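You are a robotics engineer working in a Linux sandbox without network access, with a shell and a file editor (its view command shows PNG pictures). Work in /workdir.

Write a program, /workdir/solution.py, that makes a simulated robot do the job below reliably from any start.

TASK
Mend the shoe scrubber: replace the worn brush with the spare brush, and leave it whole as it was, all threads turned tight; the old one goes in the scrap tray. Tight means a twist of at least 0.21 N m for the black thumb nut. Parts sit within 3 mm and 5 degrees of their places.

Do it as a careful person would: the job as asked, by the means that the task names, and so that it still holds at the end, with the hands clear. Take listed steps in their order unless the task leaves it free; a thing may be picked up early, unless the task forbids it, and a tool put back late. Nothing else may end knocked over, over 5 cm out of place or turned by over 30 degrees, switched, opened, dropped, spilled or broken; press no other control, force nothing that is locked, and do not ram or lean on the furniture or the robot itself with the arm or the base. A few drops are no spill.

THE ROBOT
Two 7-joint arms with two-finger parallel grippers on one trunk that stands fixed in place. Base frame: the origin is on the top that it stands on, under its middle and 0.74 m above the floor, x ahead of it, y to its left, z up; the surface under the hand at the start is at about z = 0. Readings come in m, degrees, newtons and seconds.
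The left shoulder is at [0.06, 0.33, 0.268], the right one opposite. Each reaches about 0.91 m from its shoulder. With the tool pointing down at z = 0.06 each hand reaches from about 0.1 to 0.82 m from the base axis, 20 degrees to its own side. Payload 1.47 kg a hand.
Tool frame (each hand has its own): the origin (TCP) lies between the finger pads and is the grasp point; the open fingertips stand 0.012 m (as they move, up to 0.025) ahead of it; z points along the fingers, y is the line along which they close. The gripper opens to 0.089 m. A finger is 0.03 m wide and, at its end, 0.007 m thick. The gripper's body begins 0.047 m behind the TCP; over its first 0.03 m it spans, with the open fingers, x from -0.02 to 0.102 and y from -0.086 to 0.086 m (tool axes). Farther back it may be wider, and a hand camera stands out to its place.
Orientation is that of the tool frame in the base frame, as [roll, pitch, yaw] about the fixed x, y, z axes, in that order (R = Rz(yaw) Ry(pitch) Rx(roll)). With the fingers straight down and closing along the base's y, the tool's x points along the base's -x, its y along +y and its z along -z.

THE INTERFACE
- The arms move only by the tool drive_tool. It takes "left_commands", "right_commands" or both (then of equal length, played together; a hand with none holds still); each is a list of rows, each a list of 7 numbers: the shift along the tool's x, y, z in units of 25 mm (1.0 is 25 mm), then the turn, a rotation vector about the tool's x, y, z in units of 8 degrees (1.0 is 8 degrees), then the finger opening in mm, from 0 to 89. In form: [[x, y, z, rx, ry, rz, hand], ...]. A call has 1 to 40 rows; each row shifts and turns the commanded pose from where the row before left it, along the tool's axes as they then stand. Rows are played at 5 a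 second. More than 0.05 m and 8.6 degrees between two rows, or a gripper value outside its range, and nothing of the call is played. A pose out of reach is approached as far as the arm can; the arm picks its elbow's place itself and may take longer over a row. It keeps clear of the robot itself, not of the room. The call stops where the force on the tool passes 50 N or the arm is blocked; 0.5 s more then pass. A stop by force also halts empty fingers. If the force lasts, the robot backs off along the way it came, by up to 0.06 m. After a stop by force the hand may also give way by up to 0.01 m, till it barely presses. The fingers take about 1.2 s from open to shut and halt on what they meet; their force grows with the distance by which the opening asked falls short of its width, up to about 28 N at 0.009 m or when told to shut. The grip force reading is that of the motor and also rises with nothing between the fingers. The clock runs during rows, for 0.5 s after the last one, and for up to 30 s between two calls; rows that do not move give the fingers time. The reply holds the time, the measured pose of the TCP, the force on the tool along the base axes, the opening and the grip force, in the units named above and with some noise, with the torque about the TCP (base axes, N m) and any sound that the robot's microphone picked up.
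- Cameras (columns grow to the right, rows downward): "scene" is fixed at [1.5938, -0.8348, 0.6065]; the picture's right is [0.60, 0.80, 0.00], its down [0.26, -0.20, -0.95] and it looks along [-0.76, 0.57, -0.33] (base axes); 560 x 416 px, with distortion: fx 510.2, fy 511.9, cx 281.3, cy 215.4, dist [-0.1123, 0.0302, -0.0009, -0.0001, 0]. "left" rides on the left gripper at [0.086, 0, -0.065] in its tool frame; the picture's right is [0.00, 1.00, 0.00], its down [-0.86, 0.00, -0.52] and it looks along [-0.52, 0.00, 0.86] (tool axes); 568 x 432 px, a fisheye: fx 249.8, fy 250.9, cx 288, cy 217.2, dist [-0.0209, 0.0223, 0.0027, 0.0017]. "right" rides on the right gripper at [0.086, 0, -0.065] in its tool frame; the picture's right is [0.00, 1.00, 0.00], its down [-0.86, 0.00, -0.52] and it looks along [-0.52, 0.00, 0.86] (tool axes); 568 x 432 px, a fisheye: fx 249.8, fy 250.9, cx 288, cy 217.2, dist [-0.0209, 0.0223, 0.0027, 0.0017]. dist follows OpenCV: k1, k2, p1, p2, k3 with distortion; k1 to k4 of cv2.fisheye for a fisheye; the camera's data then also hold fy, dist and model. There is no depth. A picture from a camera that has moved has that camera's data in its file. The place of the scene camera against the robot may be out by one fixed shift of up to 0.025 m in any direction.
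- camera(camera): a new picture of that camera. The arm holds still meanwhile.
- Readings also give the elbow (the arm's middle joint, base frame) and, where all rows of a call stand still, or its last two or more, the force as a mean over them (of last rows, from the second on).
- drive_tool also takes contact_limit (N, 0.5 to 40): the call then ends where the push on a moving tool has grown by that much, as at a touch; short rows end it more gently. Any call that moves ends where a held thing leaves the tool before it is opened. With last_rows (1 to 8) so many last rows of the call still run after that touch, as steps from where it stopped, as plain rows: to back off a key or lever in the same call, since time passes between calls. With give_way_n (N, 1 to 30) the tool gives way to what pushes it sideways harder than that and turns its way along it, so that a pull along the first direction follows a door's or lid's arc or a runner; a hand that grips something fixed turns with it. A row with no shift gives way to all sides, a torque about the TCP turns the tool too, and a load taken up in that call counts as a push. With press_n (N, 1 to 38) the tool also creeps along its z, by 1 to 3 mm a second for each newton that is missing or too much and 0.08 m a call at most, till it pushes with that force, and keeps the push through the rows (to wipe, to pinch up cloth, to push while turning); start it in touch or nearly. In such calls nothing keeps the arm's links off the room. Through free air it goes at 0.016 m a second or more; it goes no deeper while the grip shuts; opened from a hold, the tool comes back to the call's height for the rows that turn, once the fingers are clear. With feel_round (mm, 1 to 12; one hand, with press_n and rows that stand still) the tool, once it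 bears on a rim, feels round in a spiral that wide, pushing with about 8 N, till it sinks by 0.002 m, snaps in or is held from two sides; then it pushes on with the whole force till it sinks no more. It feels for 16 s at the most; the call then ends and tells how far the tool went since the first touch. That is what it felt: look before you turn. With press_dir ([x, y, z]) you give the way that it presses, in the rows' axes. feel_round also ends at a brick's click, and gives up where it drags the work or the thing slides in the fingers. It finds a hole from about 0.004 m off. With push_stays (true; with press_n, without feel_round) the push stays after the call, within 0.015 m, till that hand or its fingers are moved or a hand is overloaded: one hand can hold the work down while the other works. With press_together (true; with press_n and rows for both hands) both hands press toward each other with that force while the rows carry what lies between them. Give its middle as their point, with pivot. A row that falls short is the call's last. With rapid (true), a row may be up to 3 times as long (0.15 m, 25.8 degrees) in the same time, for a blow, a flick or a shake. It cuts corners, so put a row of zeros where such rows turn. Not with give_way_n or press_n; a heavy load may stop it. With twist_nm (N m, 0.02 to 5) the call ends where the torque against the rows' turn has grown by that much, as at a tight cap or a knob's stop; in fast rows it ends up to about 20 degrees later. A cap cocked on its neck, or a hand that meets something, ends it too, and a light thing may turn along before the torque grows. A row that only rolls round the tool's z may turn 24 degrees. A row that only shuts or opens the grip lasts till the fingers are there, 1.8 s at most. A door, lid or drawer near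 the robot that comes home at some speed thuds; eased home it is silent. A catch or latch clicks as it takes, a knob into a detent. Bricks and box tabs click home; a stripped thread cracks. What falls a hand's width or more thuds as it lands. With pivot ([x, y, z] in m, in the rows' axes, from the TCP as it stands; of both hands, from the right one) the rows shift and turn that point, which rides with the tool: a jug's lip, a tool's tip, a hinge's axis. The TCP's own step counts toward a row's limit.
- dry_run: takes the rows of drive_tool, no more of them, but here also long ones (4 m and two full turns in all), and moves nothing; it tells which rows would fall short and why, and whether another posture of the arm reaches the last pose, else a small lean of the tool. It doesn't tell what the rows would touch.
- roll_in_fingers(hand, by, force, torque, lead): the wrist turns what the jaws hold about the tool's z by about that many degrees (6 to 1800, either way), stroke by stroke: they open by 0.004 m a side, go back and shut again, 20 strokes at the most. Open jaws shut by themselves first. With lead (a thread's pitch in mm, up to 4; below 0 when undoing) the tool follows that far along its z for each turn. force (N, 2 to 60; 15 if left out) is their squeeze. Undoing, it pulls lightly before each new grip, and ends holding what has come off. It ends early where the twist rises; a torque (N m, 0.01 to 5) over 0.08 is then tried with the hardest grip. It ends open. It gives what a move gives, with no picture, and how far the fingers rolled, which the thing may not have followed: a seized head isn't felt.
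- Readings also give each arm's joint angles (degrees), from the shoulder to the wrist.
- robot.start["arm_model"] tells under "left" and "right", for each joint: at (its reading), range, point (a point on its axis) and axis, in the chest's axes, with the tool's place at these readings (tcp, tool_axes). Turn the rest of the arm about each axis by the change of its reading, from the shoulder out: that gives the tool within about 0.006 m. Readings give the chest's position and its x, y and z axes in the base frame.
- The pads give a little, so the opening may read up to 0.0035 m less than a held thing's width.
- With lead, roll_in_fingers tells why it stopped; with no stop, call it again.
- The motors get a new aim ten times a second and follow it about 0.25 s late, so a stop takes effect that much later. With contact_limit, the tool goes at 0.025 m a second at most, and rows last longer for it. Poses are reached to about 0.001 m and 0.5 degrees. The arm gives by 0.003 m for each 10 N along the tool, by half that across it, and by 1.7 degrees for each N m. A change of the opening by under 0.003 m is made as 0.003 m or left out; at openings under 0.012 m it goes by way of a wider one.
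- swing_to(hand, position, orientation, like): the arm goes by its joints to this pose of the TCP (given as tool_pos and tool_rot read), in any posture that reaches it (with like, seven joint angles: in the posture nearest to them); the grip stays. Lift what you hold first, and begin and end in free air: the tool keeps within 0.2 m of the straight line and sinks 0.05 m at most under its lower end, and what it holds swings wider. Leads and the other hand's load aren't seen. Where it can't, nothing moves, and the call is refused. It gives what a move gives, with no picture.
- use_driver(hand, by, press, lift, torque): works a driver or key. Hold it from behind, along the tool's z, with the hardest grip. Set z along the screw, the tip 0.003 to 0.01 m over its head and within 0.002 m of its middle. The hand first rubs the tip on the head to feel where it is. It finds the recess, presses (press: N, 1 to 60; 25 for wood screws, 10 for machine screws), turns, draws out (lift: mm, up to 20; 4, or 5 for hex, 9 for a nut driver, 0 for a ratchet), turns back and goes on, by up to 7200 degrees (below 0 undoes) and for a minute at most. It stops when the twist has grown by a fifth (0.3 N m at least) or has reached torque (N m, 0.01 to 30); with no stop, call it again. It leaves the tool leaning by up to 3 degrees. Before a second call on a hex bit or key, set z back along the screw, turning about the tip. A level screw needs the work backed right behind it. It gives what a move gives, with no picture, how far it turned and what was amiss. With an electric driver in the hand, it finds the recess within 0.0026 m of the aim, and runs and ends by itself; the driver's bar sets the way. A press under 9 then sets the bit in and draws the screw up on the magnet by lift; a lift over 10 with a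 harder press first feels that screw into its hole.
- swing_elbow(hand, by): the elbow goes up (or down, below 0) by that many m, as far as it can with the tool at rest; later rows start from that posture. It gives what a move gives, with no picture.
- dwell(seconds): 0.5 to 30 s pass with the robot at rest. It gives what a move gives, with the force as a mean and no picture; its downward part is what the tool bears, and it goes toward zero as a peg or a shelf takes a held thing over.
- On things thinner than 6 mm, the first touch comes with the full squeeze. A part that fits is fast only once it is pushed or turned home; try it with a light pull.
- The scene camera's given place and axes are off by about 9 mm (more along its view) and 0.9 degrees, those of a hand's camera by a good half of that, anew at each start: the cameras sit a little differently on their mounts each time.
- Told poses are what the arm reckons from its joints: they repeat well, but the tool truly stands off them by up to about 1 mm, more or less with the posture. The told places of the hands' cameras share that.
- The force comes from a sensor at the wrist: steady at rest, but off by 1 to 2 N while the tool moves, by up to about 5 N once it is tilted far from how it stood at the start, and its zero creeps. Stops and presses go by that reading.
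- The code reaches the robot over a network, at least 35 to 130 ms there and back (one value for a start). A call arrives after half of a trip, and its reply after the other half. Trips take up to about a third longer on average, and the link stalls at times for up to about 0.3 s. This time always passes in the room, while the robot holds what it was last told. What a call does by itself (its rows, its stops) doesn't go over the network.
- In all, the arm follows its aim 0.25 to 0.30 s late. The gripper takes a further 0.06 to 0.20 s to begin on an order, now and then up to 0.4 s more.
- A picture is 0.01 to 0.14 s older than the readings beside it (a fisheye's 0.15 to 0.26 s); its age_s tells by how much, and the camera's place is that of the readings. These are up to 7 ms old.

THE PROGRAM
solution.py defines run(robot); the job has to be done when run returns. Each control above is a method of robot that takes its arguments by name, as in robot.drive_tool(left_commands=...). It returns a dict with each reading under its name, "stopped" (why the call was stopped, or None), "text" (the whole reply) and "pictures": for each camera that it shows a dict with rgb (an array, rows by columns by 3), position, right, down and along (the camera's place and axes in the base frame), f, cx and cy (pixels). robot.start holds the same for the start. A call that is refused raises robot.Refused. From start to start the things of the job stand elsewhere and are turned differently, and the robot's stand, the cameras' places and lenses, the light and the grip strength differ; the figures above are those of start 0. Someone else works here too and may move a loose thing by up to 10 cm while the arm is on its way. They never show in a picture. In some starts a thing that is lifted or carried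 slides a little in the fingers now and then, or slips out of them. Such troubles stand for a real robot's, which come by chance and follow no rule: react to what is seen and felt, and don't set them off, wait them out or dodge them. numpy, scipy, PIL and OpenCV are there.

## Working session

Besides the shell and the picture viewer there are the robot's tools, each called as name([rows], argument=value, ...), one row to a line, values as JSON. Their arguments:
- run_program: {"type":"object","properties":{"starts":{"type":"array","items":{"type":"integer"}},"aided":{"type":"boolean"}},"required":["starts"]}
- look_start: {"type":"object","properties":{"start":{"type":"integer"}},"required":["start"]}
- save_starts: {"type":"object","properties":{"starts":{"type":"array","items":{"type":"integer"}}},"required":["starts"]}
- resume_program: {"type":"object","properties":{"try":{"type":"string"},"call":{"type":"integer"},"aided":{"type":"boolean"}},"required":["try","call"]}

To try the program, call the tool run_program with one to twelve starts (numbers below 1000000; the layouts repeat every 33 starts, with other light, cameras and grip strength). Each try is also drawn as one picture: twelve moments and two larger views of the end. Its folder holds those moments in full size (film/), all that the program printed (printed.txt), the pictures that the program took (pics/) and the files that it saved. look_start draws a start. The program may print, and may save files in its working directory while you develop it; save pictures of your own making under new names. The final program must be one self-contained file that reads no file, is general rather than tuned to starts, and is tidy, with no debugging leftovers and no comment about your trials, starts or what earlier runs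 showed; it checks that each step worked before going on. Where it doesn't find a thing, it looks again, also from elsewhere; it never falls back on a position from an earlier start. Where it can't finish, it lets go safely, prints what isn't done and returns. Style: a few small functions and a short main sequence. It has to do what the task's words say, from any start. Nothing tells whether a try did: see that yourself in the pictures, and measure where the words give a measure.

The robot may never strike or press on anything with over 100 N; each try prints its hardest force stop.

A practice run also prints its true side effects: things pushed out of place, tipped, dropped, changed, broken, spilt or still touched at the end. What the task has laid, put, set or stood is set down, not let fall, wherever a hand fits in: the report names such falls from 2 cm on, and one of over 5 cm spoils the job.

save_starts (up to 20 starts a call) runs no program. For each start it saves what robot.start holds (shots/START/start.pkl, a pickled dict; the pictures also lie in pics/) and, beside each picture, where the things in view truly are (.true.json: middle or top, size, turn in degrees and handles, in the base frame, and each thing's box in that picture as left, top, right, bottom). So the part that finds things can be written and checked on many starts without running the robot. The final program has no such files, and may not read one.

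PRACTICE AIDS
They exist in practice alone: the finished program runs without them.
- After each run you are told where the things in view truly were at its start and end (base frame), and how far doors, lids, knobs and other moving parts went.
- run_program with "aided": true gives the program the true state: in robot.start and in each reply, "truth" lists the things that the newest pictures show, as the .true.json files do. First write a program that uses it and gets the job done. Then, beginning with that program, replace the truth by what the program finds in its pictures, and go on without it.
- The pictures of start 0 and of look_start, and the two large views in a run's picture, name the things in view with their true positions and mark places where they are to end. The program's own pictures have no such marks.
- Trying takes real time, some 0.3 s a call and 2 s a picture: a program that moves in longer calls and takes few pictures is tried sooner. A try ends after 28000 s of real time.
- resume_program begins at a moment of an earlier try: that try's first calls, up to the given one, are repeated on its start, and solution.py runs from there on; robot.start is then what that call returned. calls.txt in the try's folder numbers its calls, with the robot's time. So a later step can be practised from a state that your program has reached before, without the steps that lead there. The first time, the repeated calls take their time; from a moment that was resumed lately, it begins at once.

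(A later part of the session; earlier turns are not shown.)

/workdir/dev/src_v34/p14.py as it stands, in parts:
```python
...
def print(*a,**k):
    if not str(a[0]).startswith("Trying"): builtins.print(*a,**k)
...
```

run_program(starts=[496,498,499,500,501,502,504,506,508,509,510], aided=false)

```text
start 496: the program ran to its end; ended at 881 s after 436 calls; force stops 0; side effects: none; picture: runs/034_start496/film.png
truly, at the start (base frame, m): shoe scrubber base middle [0.313, 0.134, 0.048], turned -93.0 degrees; spare brush middle [0.363, 0.414, 0.028], turned 81.0 degrees; yellow sole brush middle [0.239, 0.138, 0.023], turned -93.0 degrees; yellow sole brush middle [0.387, 0.13, 0.023], turned -93.0 degrees; green side brush middle [0.318, 0.223, 0.052], turned 87.0 degrees; green side brush middle [0.308, 0.045, 0.052], turned -93.0 degrees; black thumb nut middle [0.319, 0.242, 0.093], turned -93.0 degrees; black thumb nut middle [0.307, 0.026, 0.093], turned -93.0 degrees; worn brush middle [0.313, 0.134, 0.023], turned -93.0 degrees; scrap top [0.398, -0.16, 0.004], turned -121.0 degrees; scrap tray middle [0.398, -0.16, 0.018], turned -121.0 degrees; brush rest middle [0.381, 0.495, 0.008], turned -84.0 degrees; shoe scrubber leaflet middle [0.59, 0.214, 0.133], turned -98.0 degrees
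truly, at the end (base frame, m): shoe scrubber base middle [0.313, 0.135, 0.048], turned -93.0 degrees; spare brush middle [0.313, 0.134, 0.023], turned -93.0 degrees; yellow sole brush middle [0.239, 0.139, 0.023], turned -93.0 degrees; yellow sole brush middle [0.387, 0.13, 0.023], turned -93.0 degrees; green side brush middle [0.317, 0.224, 0.052], turned 87.0 degrees; green side brush middle [0.308, 0.046, 0.052], turned -93.0 degrees; black thumb nut middle [0.319, 0.242, 0.093], turned -25.0 degrees; black thumb nut middle [0.306, 0.027, 0.093], turned -83.0 degrees; worn brush middle [0.398, -0.162, 0.02], turned -121.0 degrees; scrap top [0.398, -0.16, 0.004], turned -121.0 degrees
Trying again: the thumb nut has been moved.
The scrubber is mended.

start 498: the program ran to its end; ended at 872 s after 407 calls; force stops 0; side effects: none; picture: runs/034_start498/film.png
truly, at the start (base frame, m): shoe scrubber base middle [0.288, 0.125, 0.048], turned -78.0 degrees; spare brush middle [0.388, 0.509, 0.03], turned 53.0 degrees; yellow sole brush middle [0.216, 0.11, 0.023], turned -78.0 degrees; yellow sole brush middle [0.361, 0.14, 0.023], turned -78.0 degrees; green side brush middle [0.27, 0.212, 0.052], turned 102.0 degrees; green side brush middle [0.306, 0.038, 0.052], turned -78.0 degrees; black thumb nut middle [0.266, 0.231, 0.093], turned -78.0 degrees; black thumb nut middle [0.31, 0.019, 0.094], turned -78.0 degrees; worn brush middle [0.288, 0.125, 0.023], turned -78.0 degrees; scrap top [0.397, -0.179, 0.004], turned -109.0 degrees; scrap tray middle [0.397, -0.179, 0.018], turned -109.0 degrees; shoe scrubber leaflet middle [0.626, 0.186, 0.133], turned -92.0 degrees
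truly, at the end (base frame, m): shoe scrubber base middle [0.288, 0.125, 0.048], turned -78.0 degrees; spare brush middle [0.288, 0.126, 0.023], turned -78.0 degrees; yellow sole brush middle [0.215, 0.11, 0.023], turned -78.0 degrees; yellow sole brush middle [0.36, 0.141, 0.023], turned -78.0 degrees; green side brush middle [0.269, 0.212, 0.052], turned 101.0 degrees; green side brush middle [0.306, 0.039, 0.052], turned -78.0 degrees; black thumb nut middle [0.266, 0.231, 0.093], turned -10.0 degrees; black thumb nut middle [0.31, 0.02, 0.093], turned -8.0 degrees; worn brush middle [0.396, -0.181, 0.02], turned -108.0 degrees; scrap top [0.397, -0.179, 0.004], turned -109.0 degrees
The scrubber is mended.

start 499: the program ran to its end; ended at 894 s after 436 calls; force stops 0; side effects: none; picture: runs/034_start499/film.png
truly, at the start (base frame, m): shoe scrubber base middle [0.223, 0.034, 0.048], turned -90.0 degrees; spare brush middle [0.374, 0.384, 0.028], turned 106.0 degrees; yellow sole brush middle [0.149, 0.034, 0.023], turned -90.0 degrees; yellow sole brush middle [0.297, 0.035, 0.023], turned -90.0 degrees; green side brush middle [0.223, 0.123, 0.052], turned 90.0 degrees; green side brush middle [0.223, -0.055, 0.052], turned -90.0 degrees; black thumb nut middle [0.222, 0.142, 0.093], turned -90.0 degrees; black thumb nut middle [0.223, -0.074, 0.094], turned -90.0 degrees; worn brush middle [0.223, 0.034, 0.023], turned -90.0 degrees; scrap top [0.367, -0.29, 0.004], turned -68.0 degrees; scrap tray middle [0.367, -0.29, 0.018], turned -68.0 degrees; shoe scrubber leaflet middle [0.563, 0.134, 0.133], turned -94.0 degrees; brush rest middle [0.353, 0.31, 0.008], turned -93.0 degrees
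truly, at the end (base frame, m): shoe scrubber base middle [0.223, 0.034, 0.048], turned -90.0 degrees; spare brush middle [0.222, 0.034, 0.023], turned 90.0 degrees; yellow sole brush middle [0.149, 0.034, 0.023], turned -90.0 degrees; yellow sole brush middle [0.297, 0.035, 0.023], turned -90.0 degrees; green side brush middle [0.222, 0.123, 0.052], turned 90.0 degrees; green side brush middle [0.223, -0.054, 0.052], turned -90.0 degrees; black thumb nut middle [0.222, 0.142, 0.093], turned -25.0 degrees; black thumb nut middle [0.223, -0.074, 0.093], turned 10.0 degrees; worn brush middle [0.367, -0.29, 0.02], turned 112.0 degrees; scrap top [0.367, -0.29, 0.004], turned -68.0 degrees
The scrubber is mended.

start 500: the program ran to its end; ended at 926 s after 454 calls; force stops 0; side effects: none; picture: runs/034_start500/film.png
truly, at the start (base frame, m): shoe scrubber base middle [0.232, 0.01, 0.048], turned -63.0 degrees; spare brush middle [0.403, 0.412, 0.029], turned 36.0 degrees; yellow sole brush middle [0.166, -0.023, 0.023], turned -63.0 degrees; yellow sole brush middle [0.298, 0.044, 0.023], turned -63.0 degrees; green side brush middle [0.192, 0.09, 0.052], turned 117.0 degrees; green side brush middle [0.272, -0.069, 0.052], turned -63.0 degrees; black thumb nut middle [0.183, 0.107, 0.093], turned -63.0 degrees; black thumb nut middle [0.281, -0.086, 0.094], turned -63.0 degrees; worn brush middle [0.232, 0.01, 0.023], turned -63.0 degrees; scrap top [0.442, -0.343, 0.004], turned -83.0 degrees; shoe scrubber leaflet middle [0.623, 0.036, 0.133], turned -93.0 degrees; brush rest middle [0.381, 0.338, 0.008], turned -86.0 degrees; scrap tray middle [0.442, -0.343, 0.018], turned -83.0 degrees
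truly, at the end (base frame, m): shoe scrubber base middle [0.232, 0.01, 0.048], turned -63.0 degrees; spare brush middle [0.233, 0.011, 0.023], turned -63.0 degrees; yellow sole brush middle [0.166, -0.023, 0.023], turned -63.0 degrees; yellow sole brush middle [0.298, 0.044, 0.023], turned -63.0 degrees; green side brush middle [0.192, 0.089, 0.052], turned 117.0 degrees; green side brush middle [0.272, -0.07, 0.052], turned -63.0 degrees; black thumb nut middle [0.184, 0.107, 0.093], turned 4.0 degrees; worn brush middle [0.443, -0.345, 0.02], turned 97.0 degrees; scrap top [0.442, -0.343, 0.004], turned -83.0 degrees
Trying again: the side brush has been moved.
The scrubber is mended.

start 501: the program ran to its end; ended at 853 s after 419 calls; force stops 0; side effects: none; picture: runs/034_start501/film.png
truly, at the start (base frame, m): shoe scrubber base middle [0.246, 0.177, 0.048], turned -87.0 degrees; spare brush middle [0.386, 0.547, 0.03], turned -176.0 degrees; yellow sole brush middle [0.172, 0.174, 0.023], turned -87.0 degrees; yellow sole brush middle [0.32, 0.181, 0.023], turned -87.0 degrees; green side brush middle [0.241, 0.266, 0.052], turned 93.0 degrees; green side brush middle [0.25, 0.089, 0.052], turned -87.0 degrees; black thumb nut middle [0.24, 0.285, 0.093], turned -87.0 degrees; black thumb nut middle [0.251, 0.07, 0.094], turned -87.0 degrees; worn brush middle [0.246, 0.177, 0.023], turned -87.0 degrees; scrap top [0.427, -0.148, 0.004], turned -89.0 degrees; brush rest middle [0.388, 0.508, 0.008], turned -96.0 degrees; scrap tray middle [0.427, -0.148, 0.018], turned -89.0 degrees; shoe scrubber leaflet middle [0.587, 0.229, 0.133], turned -93.0 degrees
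truly, at the end (base frame, m): shoe scrubber base middle [0.245, 0.178, 0.048], turned -87.0 degrees; spare brush middle [0.245, 0.178, 0.023], turned 93.0 degrees; yellow sole brush middle [0.171, 0.174, 0.023], turned -87.0 degrees; yellow sole brush middle [0.319, 0.181, 0.023], turned -87.0 degrees; green side brush middle [0.242, 0.267, 0.052], turned 93.0 degrees; green side brush middle [0.248, 0.089, 0.052], turned -88.0 degrees; black thumb nut middle [0.24, 0.286, 0.093], turned -35.0 degrees; black thumb nut middle [0.25, 0.07, 0.093], turned -32.0 degrees; worn brush middle [0.41, -0.129, 0.02], turned -89.0 degrees; scrap top [0.427, -0.148, 0.004], turned -89.0 degrees
The scrubber is mended.

start 502: the program ran to its end; ended at 859 s after 421 calls; force stops 0; side effects: none; picture: runs/034_start502/film.png
truly, at the start (base frame, m): shoe scrubber base middle [0.32, 0.199, 0.048], turned -80.0 degrees; spare brush middle [0.352, 0.56, 0.028], turned 10.0 degrees; yellow sole brush middle [0.247, 0.187, 0.023], turned -80.0 degrees; yellow sole brush middle [0.393, 0.212, 0.023], turned -80.0 degrees; green side brush middle [0.305, 0.287, 0.052], turned 100.0 degrees; green side brush middle [0.335, 0.112, 0.052], turned -80.0 degrees; black thumb nut middle [0.302, 0.306, 0.093], turned -80.0 degrees; black thumb nut middle [0.338, 0.093, 0.094], turned -80.0 degrees; worn brush middle [0.32, 0.199, 0.023], turned -80.0 degrees; scrap top [0.445, -0.134, 0.004], turned -110.0 degrees; shoe scrubber leaflet middle [0.578, 0.235, 0.133], turned -88.0 degrees; brush rest middle [0.324, 0.484, 0.008], turned -91.0 degrees; scrap tray middle [0.445, -0.134, 0.018], turned -110.0 degrees
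truly, at the end (base frame, m): shoe scrubber base middle [0.319, 0.2, 0.048], turned -80.0 degrees; spare brush middle [0.319, 0.199, 0.023], turned -80.0 degrees; yellow sole brush middle [0.246, 0.187, 0.023], turned -80.0 degrees; yellow sole brush middle [0.392, 0.212, 0.023], turned -80.0 degrees; green side brush middle [0.305, 0.287, 0.052], turned 100.0 degrees; green side brush middle [0.336, 0.112, 0.052], turned -80.0 degrees; black thumb nut middle [0.301, 0.306, 0.093], turned 14.0 degrees; black thumb nut middle [0.338, 0.093, 0.093], turned -9.0 degrees; worn brush middle [0.43, -0.129, 0.02], turned -110.0 degrees; scrap top [0.445, -0.134, 0.004], turned -110.0 degrees; brush rest middle [0.324, 0.484, 0.008], turned -91.0 degrees
The scrubber is mended.

start 504: the program ran to its end; ended at 909 s after 440 calls; force stops 0; side effects: none; picture: runs/034_start504/film.png
truly, at the start (base frame, m): shoe scrubber base middle [0.26, 0.02, 0.048], turned -126.0 degrees; spare brush middle [0.349, 0.384, 0.026], turned 63.0 degrees; yellow sole brush middle [0.2, 0.064, 0.023], turned -126.0 degrees; yellow sole brush middle [0.319, -0.024, 0.023], turned -126.0 degrees; green side brush middle [0.313, 0.092, 0.052], turned 54.0 degrees; green side brush middle [0.207, -0.051, 0.052], turned -126.0 degrees; black thumb nut middle [0.324, 0.107, 0.093], turned -126.0 degrees; black thumb nut middle [0.196, -0.067, 0.093], turned -126.0 degrees; worn brush middle [0.26, 0.02, 0.023], turned -126.0 degrees; scrap top [0.44, -0.291, 0.004], turned -86.0 degrees; shoe scrubber leaflet middle [0.567, 0.072, 0.133], turned -95.0 degrees; scrap tray middle [0.44, -0.291, 0.018], turned -86.0 degrees; brush rest middle [0.395, 0.338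, 0.008], turned -91.0 degrees
truly, at the end (base frame, m): shoe scrubber base middle [0.26, 0.02, 0.048], turned -126.0 degrees; spare brush middle [0.26, 0.02, 0.023], turned -126.0 degrees; yellow sole brush middle [0.2, 0.064, 0.023], turned -126.0 degrees; yellow sole brush middle [0.319, -0.024, 0.023], turned -126.0 degrees; green side brush middle [0.312, 0.091, 0.052], turned 54.0 degrees; green side brush middle [0.207, -0.051, 0.052], turned -126.0 degrees; black thumb nut middle [0.324, 0.107, 0.093], turned -75.0 degrees; black thumb nut middle [0.196, -0.067, 0.093], turned -60.0 degrees; worn brush middle [0.438, -0.289, 0.02], turned 94.0 degrees; scrap top [0.44, -0.291, 0.004], turned -86.0 degrees
Trying again: the worn brush found no footing.
The scrubber is mended.

start 506: the program ran to its end; ended at 866 s after 430 calls; force stops 0; side effects: none; picture: runs/034_start506/film.png
truly, at the start (base frame, m): shoe scrubber base middle [0.251, 0.068, 0.048], turned -73.0 degrees; spare brush middle [0.29, 0.406, 0.027], turned -115.0 degrees; yellow sole brush middle [0.18, 0.046, 0.023], turned -73.0 degrees; yellow sole brush middle [0.322, 0.089, 0.023], turned -73.0 degrees; green side brush middle [0.226, 0.153, 0.052], turned 107.0 degrees; green side brush middle [0.277, -0.017, 0.052], turned -73.0 degrees; black thumb nut middle [0.22, 0.171, 0.093], turned -73.0 degrees; black thumb nut middle [0.282, -0.036, 0.094], turned -73.0 degrees; worn brush middle [0.251, 0.068, 0.023], turned -73.0 degrees; scrap top [0.285, -0.275, 0.004], turned -105.0 degrees; shoe scrubber leaflet middle [0.519, 0.06, 0.133], turned -90.0 degrees; scrap tray middle [0.285, -0.275, 0.018], turned -105.0 degrees; brush rest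 middle [0.344, 0.349, 0.008], turned -76.0 degrees
truly, at the end (base frame, m): shoe scrubber base middle [0.251, 0.068, 0.048], turned -73.0 degrees; spare brush middle [0.251, 0.067, 0.023], turned -73.0 degrees; yellow sole brush middle [0.18, 0.046, 0.023], turned -73.0 degrees; yellow sole brush middle [0.322, 0.089, 0.023], turned -73.0 degrees; green side brush middle [0.225, 0.152, 0.052], turned 107.0 degrees; green side brush middle [0.277, -0.017, 0.052], turned -73.0 degrees; black thumb nut middle [0.219, 0.171, 0.093], turned -15.0 degrees; black thumb nut middle [0.282, -0.036, 0.093], turned 28.0 degrees; worn brush middle [0.3, -0.28, 0.02], turned -105.0 degrees; scrap top [0.285, -0.275, 0.004], turned -105.0 degrees
The scrubber is mended.

start 508: the program ran to its end; ended at 745 s after 257 calls; force stops 0; side effects: none; picture: runs/034_start508/film.png
truly, at the start (base frame, m): shoe scrubber base middle [0.221, 0.018, 0.048], turned -117.0 degrees; spare brush middle [0.435, 0.345, 0.024], turned 10.0 degrees; yellow sole brush middle [0.155, 0.051, 0.023], turned -117.0 degrees; yellow sole brush middle [0.287, -0.016, 0.023], turned -117.0 degrees; green side brush middle [0.261, 0.097, 0.052], turned 63.0 degrees; green side brush middle [0.181, -0.062, 0.052], turned -117.0 degrees; black thumb nut middle [0.27, 0.114, 0.093], turned -117.0 degrees; black thumb nut middle [0.172, -0.079, 0.094], turned -117.0 degrees; worn brush middle [0.221, 0.018, 0.023], turned -117.0 degrees; scrap top [0.39, -0.326, 0.004], turned -90.0 degrees; scrap tray middle [0.39, -0.326, 0.018], turned -90.0 degrees; brush rest middle [0.392, 0.354, 0.008], turned -88.0 degrees; shoe scrubber leaflet middle [0.613, 0.016,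 0.133], turned -92.0 degrees
truly, at the end (base frame, m): shoe scrubber base middle [0.221, 0.018, 0.048], turned -117.0 degrees; spare brush middle [0.435, 0.345, 0.024], turned 10.0 degrees; yellow sole brush middle [0.155, 0.051, 0.023], turned -117.0 degrees; yellow sole brush middle [0.287, -0.016, 0.023], turned -117.0 degrees; green side brush middle [0.421, 0.029, 0.031], turned 0.0 degrees; green side brush middle [0.583, -0.362, 0.031], turned 135.0 degrees; black thumb nut middle [0.37, 0.18, 0.011], turned 21.0 degrees; black thumb nut middle [0.359, -0.109, 0.011], turned -63.0 degrees; worn brush middle [0.221, 0.018, 0.023], turned -117.0 degrees; scrap top [0.39, -0.326, 0.004], turned -90.0 degrees
Stopped: the side brush cannot be found. Not done: taking off a side brush, putting the worn brush in the scrap tray, fitting the spare brush, putting back a side brush, putting back a side brush, putting back a thumb nut, putting back a thumb nut.

start 509: the program ran to its end; ended at 888 s after 423 calls; force stops 0; side effects: none; picture: runs/034_start509/film.png
truly, at the start (base frame, m): shoe scrubber base middle [0.211, 0.03, 0.048], turned -70.0 degrees; spare brush middle [0.437, 0.387, 0.029], turned 40.0 degrees; yellow sole brush middle [0.141, 0.004, 0.023], turned -70.0 degrees; yellow sole brush middle [0.28, 0.056, 0.023], turned -70.0 degrees; green side brush middle [0.18, 0.113, 0.052], turned 110.0 degrees; green side brush middle [0.242, -0.053, 0.052], turned -70.0 degrees; black thumb nut middle [0.173, 0.131, 0.093], turned -70.0 degrees; black thumb nut middle [0.248, -0.071, 0.094], turned -70.0 degrees; worn brush middle [0.211, 0.03, 0.023], turned -70.0 degrees; scrap top [0.389, -0.307, 0.004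], turned -113.0 degrees; scrap tray middle [0.389, -0.307, 0.018], turned -113.0 degrees; shoe scrubber leaflet middle [0.594, 0.063, 0.133], turned -95.0 degrees; brush rest middle [0.404, 0.322, 0.008], turned -86.0 degrees
truly, at the end (base frame, m): shoe scrubber base middle [0.21, 0.03, 0.048], turned -70.0 degrees; spare brush middle [0.21, 0.029, 0.023], turned -70.0 degrees; yellow sole brush middle [0.141, 0.004, 0.023], turned -70.0 degrees; yellow sole brush middle [0.28, 0.056, 0.023], turned -70.0 degrees; green side brush middle [0.18, 0.113, 0.052], turned 111.0 degrees; green side brush middle [0.241, -0.053, 0.052], turned -69.0 degrees; black thumb nut middle [0.173, 0.131, 0.093], turned -2.0 degrees; black thumb nut middle [0.248, -0.071, 0.093], turned 1.0 degrees; worn brush middle [0.402, -0.312, 0.02], turned -113.0 degrees; scrap top [0.389, -0.307, 0.004], turned -113.0 degrees
The scrubber is mended.

start 510: the program ran to its end; ended at 947 s after 451 calls; force stops 0; side effects: none; picture: runs/034_start510/film.png
truly, at the start (base frame, m): shoe scrubber base middle [0.263, 0.111, 0.048], turned -95.0 degrees; spare brush middle [0.386, 0.483, 0.028], turned 71.0 degrees; yellow sole brush middle [0.189, 0.118, 0.023], turned -95.0 degrees; yellow sole brush middle [0.337, 0.105, 0.023], turned -95.0 degrees; green side brush middle [0.271, 0.2, 0.052], turned 85.0 degrees; green side brush middle [0.255, 0.023, 0.052], turned -95.0 degrees; black thumb nut middle [0.272, 0.219, 0.093], turned -95.0 degrees; black thumb nut middle [0.254, 0.004, 0.094], turned -95.0 degrees; worn brush middle [0.263, 0.111, 0.023], turned -95.0 degrees; scrap top [0.395, -0.231, 0.004], turned -84.0 degrees; brush rest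 middle [0.375, 0.403, 0.008], turned -69.0 degrees; shoe scrubber leaflet middle [0.594, 0.146, 0.133], turned -90.0 degrees; scrap tray middle [0.395, -0.231, 0.018], turned -84.0 degrees
truly, at the end (base frame, m): shoe scrubber base middle [0.263, 0.111, 0.048], turned -95.0 degrees; spare brush middle [0.264, 0.111, 0.023], turned -95.0 degrees; yellow sole brush middle [0.189, 0.118, 0.023], turned -95.0 degrees; yellow sole brush middle [0.337, 0.105, 0.023], turned -95.0 degrees; green side brush middle [0.271, 0.2, 0.052], turned 85.0 degrees; green side brush middle [0.256, 0.023, 0.052], turned -95.0 degrees; black thumb nut middle [0.272, 0.219, 0.093], turned -64.0 degrees; black thumb nut middle [0.254, 0.004, 0.093], turned 8.0 degrees; worn brush middle [0.411, -0.214, 0.02], turned -84.0 degrees; scrap top [0.395, -0.231, 0.004], turned -84.0 degrees
Trying again: the thumb nut slipped out of the fingers.
The scrubber is mended.
```

```bash
cd /workdir/runs/034_start508; ls; ls pics | wc -l; ls pics | tail -70 | tr '\n' ' '; echo; cat printed.txt; tail -120 calls.txt | cut -c1-220
```

```text
calls.txt
film
film.png
pics
printed.txt
solution.py
122
183_left.json 183_left.png 186_left.json 186_left.png 194_left.json 194_left.png 201_left.json 201_left.png 206_right.json 206_right.png 209_right.json 209_right.png 219_right.json 219_right.png 227_right.json 227_right.png 231_right.json 231_right.png 235_right.json 235_right.png 237_right.json 237_right.png 240_right.json 240_right.png 242_right.json 242_right.png 244_right.json 244_right.png 248_left.json 248_left.png 250_left.json 250_left.png 252_left.json 252_left.png 256_right.json 256_right.png 258_right.json 258_right.png 260_right.json 260_right.png 262_right.json 262_right.png 264_right.json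 264_right.png 267_right.json 267_right.png 271_left.json 271_left.png 273_left.json 273_left.png 275_left.json 275_left.png 279_right.json 279_right.png 281_right.json 281_right.png 283_right.json 283_right.png 287_left.json 287_left.png 289_left.json 289_left.png 291_left.json 291_left.png 295_right.json 295_right.png 297_right.json 297_right.png 299_right.json 299_right.png 
Stopped: the side brush cannot be found. Not done: taking off a side brush, putting the worn brush in the scrap tray, fitting the spare brush, putting back a side brush, putting back a side brush, putting back a thumb nut, putting back a thumb nut.
138 292.0 s camera
139 293.2 s drive_tool
140 300.4 s drive_tool
141 302.0 s drive_tool
142 303.2 s drive_tool
143 305.1 s drive_tool
144 306.9 s drive_tool
145 306.9 s camera
146 309.8 s drive_tool
147 312.4 s swing_to
148 316.6 s drive_tool
149 316.7 s camera
150 317.9 s drive_tool
151 321.8 s drive_tool
152 321.8 s camera
153 323.7 s drive_tool
154 326.5 s drive_tool
155 327.9 s drive_tool
156 331.9 s drive_tool
157 333.1 s drive_tool
158 336.4 s drive_tool
159 336.5 s camera
160 337.5 s drive_tool
161 343.5 s drive_tool
162 345.6 s drive_tool
163 346.8 s drive_tool
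164 348.6 s drive_tool
165 350.3 s drive_tool
166 350.3 s camera
167 353.1 s drive_tool
168 356.1 s swing_to
169 360.8 s drive_tool
170 360.9 s camera
171 362.4 s drive_tool
172 366.1 s drive_tool
173 366.2 s camera
174 367.3 s drive_tool
175 370.1 s drive_tool
176 371.5 s drive_tool
177 375.5 s drive_tool
178 376.7 s drive_tool
179 379.4 s drive_tool
180 383.4 s drive_tool
181 386.0 s drive_tool
182 386.1 s camera
183 387.1 s drive_tool
184 393.2 s drive_tool
185 395.3 s drive_tool
186 396.5 s drive_tool
187 398.3 s drive_tool
188 399.9 s drive_tool
189 400.0 s camera
190 401.8 s drive_tool
191 403.4 s drive_tool
192 405.0 s drive_tool
193 405.0 s camera
194 406.7 s drive_tool
195 408.7 s drive_tool
196 410.3 s drive_tool
197 410.3 s camera
198 412.4 s drive_tool
199 412.4 s camera
200 443.8 s drive_tool
201 443.9 s camera
202 445.9 s drive_tool
203 446.0 s camera
204 448.0 s drive_tool
205 448.1 s camera
206 481.0 s swing_to
207 484.1 s drive_tool
208 484.1 s camera
209 486.2 s drive_tool
210 486.2 s camera
211 488.3 s drive_tool
212 488.3 s camera
213 519.2 s swing_to
214 522.1 s drive_tool
215 522.1 s camera
216 524.1 s drive_tool
217 524.2 s camera
218 526.2 s drive_tool
219 526.3 s camera
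220 543.8 s drive_tool
221 543.9 s camera
222 545.9 s drive_tool
223 545.9 s camera
224 548.0 s drive_tool
225 548.0 s camera
226 581.2 s swing_to
227 584.6 s drive_tool
228 584.7 s camera
229 586.7 s drive_tool
230 586.7 s camera
231 588.8 s drive_tool
232 588.8 s camera
233 621.6 s swing_to
234 624.7 s drive_tool
235 624.7 s camera
236 626.7 s drive_tool
237 626.8 s camera
238 628.8 s drive_tool
239 628.9 s camera
240 662.2 s swing_to
241 665.4 s drive_tool
242 665.5 s camera
243 667.5 s drive_tool
244 667.6 s camera
245 669.6 s drive_tool
246 669.7 s camera
247 702.5 s swing_to
248 705.1 s drive_tool
249 705.2 s camera
250 707.2 s drive_tool
251 707.3 s camera
252 709.3 s drive_tool
253 709.4 s camera
254 740.6 s drive_tool
255 741.4 s swing_to
256 742.6 s drive_tool
257 744.7 s swing_to
```

View /workdir/runs/034_start508/film.png

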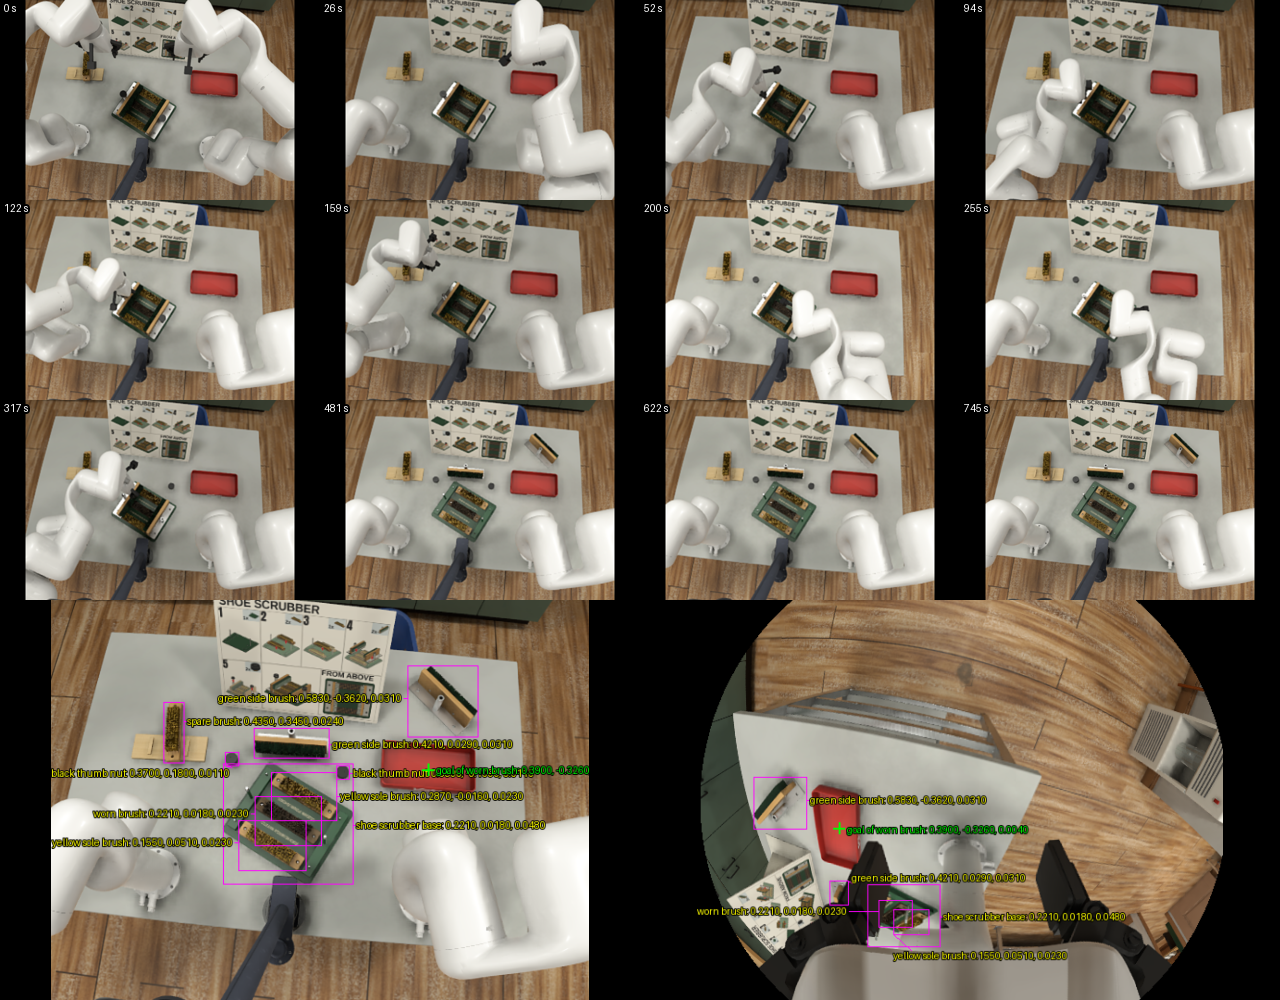

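```bash
cd /workdir/runs/034_start508/pics; cat 227_right.json; echo; python3 - <<'EOF'
import cv2,numpy as np
n=[209,219,227,231,235,237,240,242,244]
ims=[cv2.putText(cv2.imread(f'{k}_right.png'),str(k),(5,20),0,0.7,(0,255,255),2) for k in n]
cv2.imwrite('/workdir/v/a.png',np.vstack([np.hstack(ims[i:i+3]) for i in (0,3,6)]))
EOF
cat /workdir/dev/t7.py | head -60; ls /workdir/dev
```

```text
{"position": [0.6452, -0.305, 0.2547], "right": [0.7077, -0.7065, 0.0011], "down": [-0.603, -0.6034, 0.5219], "along": [-0.368, -0.37, -0.8531], "f": 249.8, "cx": 288.0, "cy": 217.2, "fy": 250.9, "dist": [-0.0209, 0.0223, 0.0027, 0.0017], "model": "fisheye", "age_s": 0.212}
"""room for the side brushes, with the bare table as really surveyed"""
from t6 import *
import glob, multiprocessing as mp
BARE={}
for f in sorted(glob.glob('/workdir/runs/0[123]*/bare.pkl')): BARE[int(f.split('start')[1].split('/')[0])%33]=f
def work(st):
    b=setup(st); out=[str(st)]
    if st in BARE and len(sys.argv)<3: b.bare=pickle.load(open(BARE[st],'rb')); out[0]+='*'
    for p in b.nuts+b.side_brushes:
        W=b.ways_to_take(p,b.pose_of(p)); h,g=W[0].hand,W[0].grasp; hold(b,h,p,g); b.scrubber.parts.remove(p); h.load,h.held,h.grasp=p,inv(g.pose),g
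        L=b.parking_places(h,p,g,h.held)
        if not p.threaded: out.append('%s%s n%d spots%d c%.0f'%(h.name[0],'+' if any(w.hand is not h for w in W) else '',len(L),len({(round(q[0,3]/.15),round(q[1,3]/.15)) for _,q in L}),L[0][0] if L else -1))
        if parkit(b,h,p)=='NOPARK': break
    return ' '.join(out)
if __name__=='__main__':
    with mp.Pool(2) as P:
        for r in P.imap(work,eval(sys.argv[1])): print(r,end=' | ')
D.pkl
TR.pkl
all_new.txt
ana.py
ana2.py
at.py
cal_003.pkl
cal_007.pkl
cm.py
cs.py
dims.py
fit0.py
forces.py
held.py
hyp.py
hyp1.log
hyp1.pkl
lf.py
lf2.py
lf3.py
lib0.py
lib1.py
mc.py
mc2.py
nf.py
np1.py
nut_base.txt
nut_new.txt
off.py
p1.py
p2.py
p3.py
p4.py
p5.py
p6.py
p7.py
p8.py
sg.py
sg2.py
sg3.py
sg4.py
sg5.py
sg6.log
sg6.py
sg6_A.log
sg6_B.log
sg6_C.log
sg7.py
src_v15
src_v17
src_v23
src_v25ring
src_v26
src_v28
src_v31
src_v33
src_v34
st.py
t1.py
t2.py
t3.py
t4.py
t5.py
t6.py
t6.txt
t6_old.txt
t6a.txt
t6b.txt
t6c.txt
t7.py
t8.py
t9.py
util.py
vis0.py
w2.py
w3.py
w4.py
w5.py
w6.py
w7.py
w8.py
why.py
```

View /workdir/v/a.png

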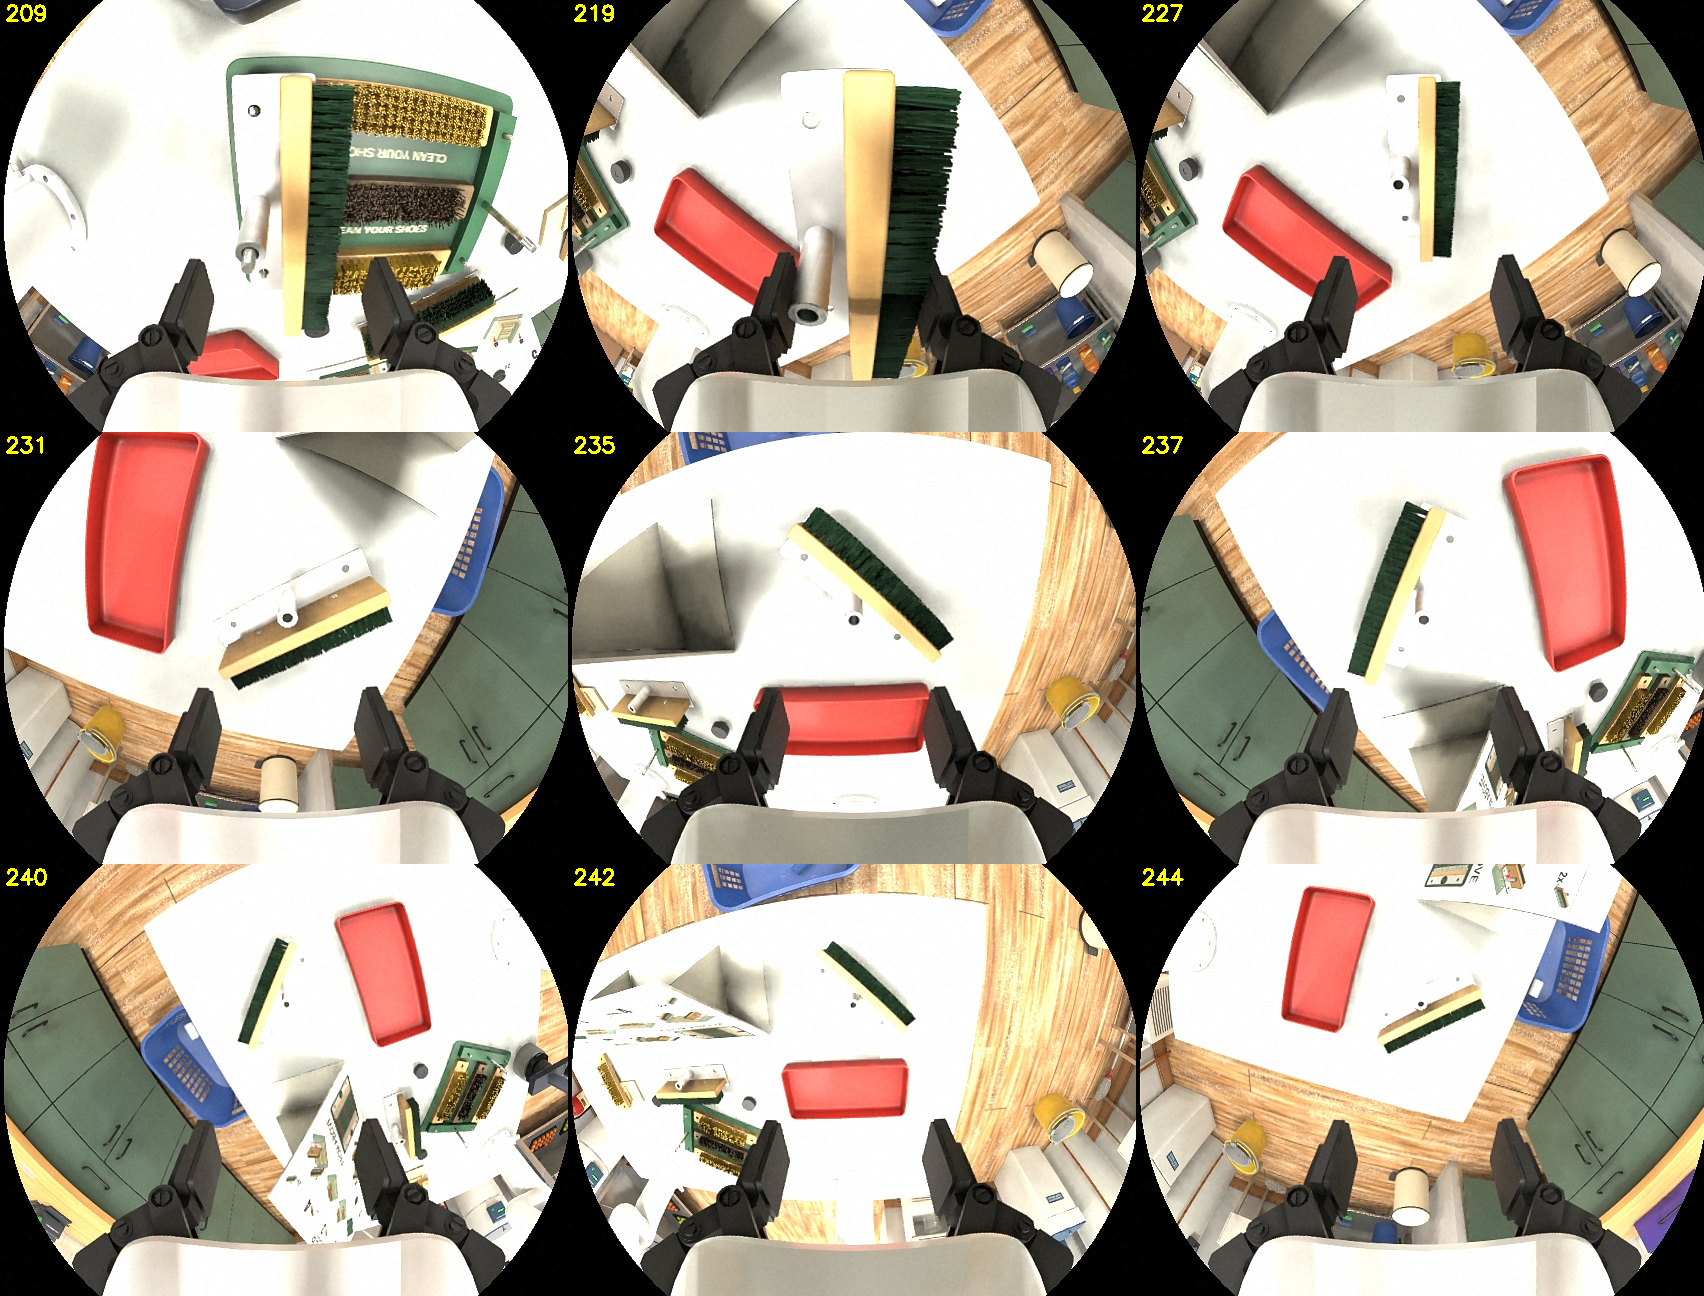

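```bash
cd /workdir; ls runs/034_start508/pics | head -40 | tr '\n' ' '; echo; cat dev/sg6.py; cat dev/util.py | head -60; nproc
```

```text
000_left.json 000_left.png 000_right.json 000_right.png 000_scene.json 000_scene.png 008_left.json 008_left.png 010_left.json 010_left.png 012_left.json 012_left.png 016_right.json 016_right.png 018_right.json 018_right.png 021_right.json 021_right.png 023_right.json 023_right.png 026_right.json 026_right.png 028_right.json 028_right.png 034_left.json 034_left.png 036_left.json 036_left.png 038_left.json 038_left.png 041_left.json 041_left.png 044_left.json 044_left.png 098_left.json 098_left.png 107_left.json 107_left.png 112_right.json 112_right.png 
from hyp import *
def work2(c):
    d,k,g=c; b,t,views=setup(d,g); tr=truth_of(g); t0=time.time(); t.pose=frame(*g['place'][:2,3])
    ok=b.sight(views,t,g['place'],g['radius']); inside=bool(tr and norm(np.array(tr[0][:2])-g['place'][:2,3])<g['radius'])
    e=(norm(np.array(tr[0])-moved(t.pose,np.array(CEN[t.name])))*1000,tilt(t.pose)-(tr[2] or 0)) if tr else (999,0)
    bad=(ok and (e[0]>7 or abs(e[1])>12)) or (not ok and inside)
    return bad and '%s %d %s r%.1f %s %s err %.0f %.0f'%(d.split('/')[-1],k,g['name'],g['radius'],tr,ok and sh(t.pose),*e),time.time()-t0
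if __name__=='__main__':
    L=[c for c in pick(sys.argv[1]) if c[2]["truth"] and (len(sys.argv)<3 or sys.argv[2] in c[2]["name"])]; T=[]
    with mp.Pool(2) as P:
        for r,t in P.imap(work2,L):
            T.append(t)
            if r: print(r,flush=True)
    print('done',len(T),np.round(np.percentile(T,[50,90,100])))
def tr(o,name): return [(t['centre'],t['yaw'],t['tilt']) for t in o.get('truth',[]) if t['name']==name]
def short(o):
    return ' | '.join(l for l in o['text'].split('\n') if not l.startswith(('left_','right_','chest','clock')))
2
```

```bash
cd /workdir; python3 - <<'EOF'
import glob,cv2,numpy as np
for d in sorted(glob.glob('runs/03[34]_*')+glob.glob('runs/02[56]_*')):
    out=[]
    for h in ('left','right'):
        fs=sorted(glob.glob(f'{d}/pics/*_{h}.png'))
        s=[(cv2.imread(f)[60:330,120:450].min(2)>=250).mean() for f in fs]
        out.append('%s n%d sat mean %.2f max %.2f'%(h,len(s),np.mean(s),np.max(s)) if s else '')
    print(d[5:],*out)
EOF
```

```text
025_start198 left n25 sat mean 0.01 max 0.12 right n61 sat mean 0.00 max 0.04
025_start199 left n60 sat mean 0.00 max 0.04 right n9 sat mean 0.00 max 0.01
025_start202 left n35 sat mean 0.01 max 0.06 right n34 sat mean 0.00 max 0.01
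025_start206 left n21 sat mean 0.00 max 0.00 right n47 sat mean 0.01 max 0.03
025_start217 left n52 sat mean 0.00 max 0.00 right n22 sat mean 0.00 max 0.01
025_start229 left n64 sat mean 0.01 max 0.06 right n26 sat mean 0.00 max 0.01
026_start206 left n14 sat mean 0.00 max 0.00 right n78 sat mean 0.02 max 0.06
026_start229 left n62 sat mean 0.00 max 0.03 right n23 sat mean 0.00 max 0.01
026_start231 left n24 sat mean 0.00 max 0.00 right n66 sat mean 0.01 max 0.04
026_start300 left n49 sat mean 0.01 max 0.06 right n26 sat mean 0.04 max 0.24
026_start303 left n67 sat mean 0.00 max 0.00 right n7 sat mean 0.00 max 0.01
026_start307 left n35 sat mean 0.01 max 0.06 right n32 sat mean 0.00 max 0.01
026_start311 left n49 sat mean 0.00 max 0.00 right n32 sat mean 0.01 max 0.03
026_start314 left n33 sat mean 0.02 max 0.07 right n33 sat mean 0.00 max 0.00
026_start318 left n57 sat mean 0.00 max 0.03 right n22 sat mean 0.01 max 0.04
026_start321 left n67 sat mean 0.01 max 0.04 right n10 sat mean 0.00 max 0.00
033_start418 left n45 sat mean 0.01 max 0.05 right n31 sat mean 0.00 max 0.03
033_start421 left n34 sat mean 0.01 max 0.06 right n32 sat mean 0.00 max 0.03
033_start422 left n33 sat mean 0.01 max 0.04 right n34 sat mean 0.00 max 0.01
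033_start424 left n57 sat mean 0.00 max 0.02 right n7 sat mean 0.00 max 0.00
033_start428 left n48 sat mean 0.00 max 0.01 right n18 sat mean 0.01 max 0.03
033_start429 left n25 sat mean 0.00 max 0.01 right n59 sat mean 0.00 max 0.05
033_start431 left n70 sat mean 0.01 max 0.07 right n7 sat mean 0.00 max 0.00
033_start437 left n15 sat mean 0.00 max 0.00 right n54 sat mean 0.00 max 0.03
033_start439 left n34 sat mean 0.00 max 0.05 right n32 sat mean 0.00 max 0.02
033_start441 left n51 sat mean 0.01 max 0.09 right n16 sat mean 0.00 max 0.01
034_start496 left n64 sat mean 0.01 max 0.06 right n13 sat mean 0.01 max 0.02
034_start498 left n52 sat mean 0.01 max 0.06 right n12 sat mean 0.00 max 0.01
034_start499 left n36 sat mean 0.01 max 0.06 right n33 sat mean 0.01 max 0.02
034_start500 left n40 sat mean 0.00 max 0.00 right n33 sat mean 0.01 max 0.04
034_start501 left n63 sat mean 0.01 max 0.06 right n7 sat mean 0.00 max 0.01
034_start502 left n59 sat mean 0.02 max 0.08 right n7 sat mean 0.01 max 0.02
034_start504 left n33 sat mean 0.01 max 0.06 right n35 sat mean 0.00 max 0.03
034_start506 left n34 sat mean 0.01 max 0.09 right n31 sat mean 0.00 max 0.06
034_start508 left n24 sat mean 0.00 max 0.04 right n36 sat mean 0.42 max 0.57
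034_start509 left n33 sat mean 0.00 max 0.04 right n32 sat mean 0.01 max 0.04
034_start510 left n63 sat mean 0.00 max 0.03 right n12 sat mean 0.00 max 0.01
```

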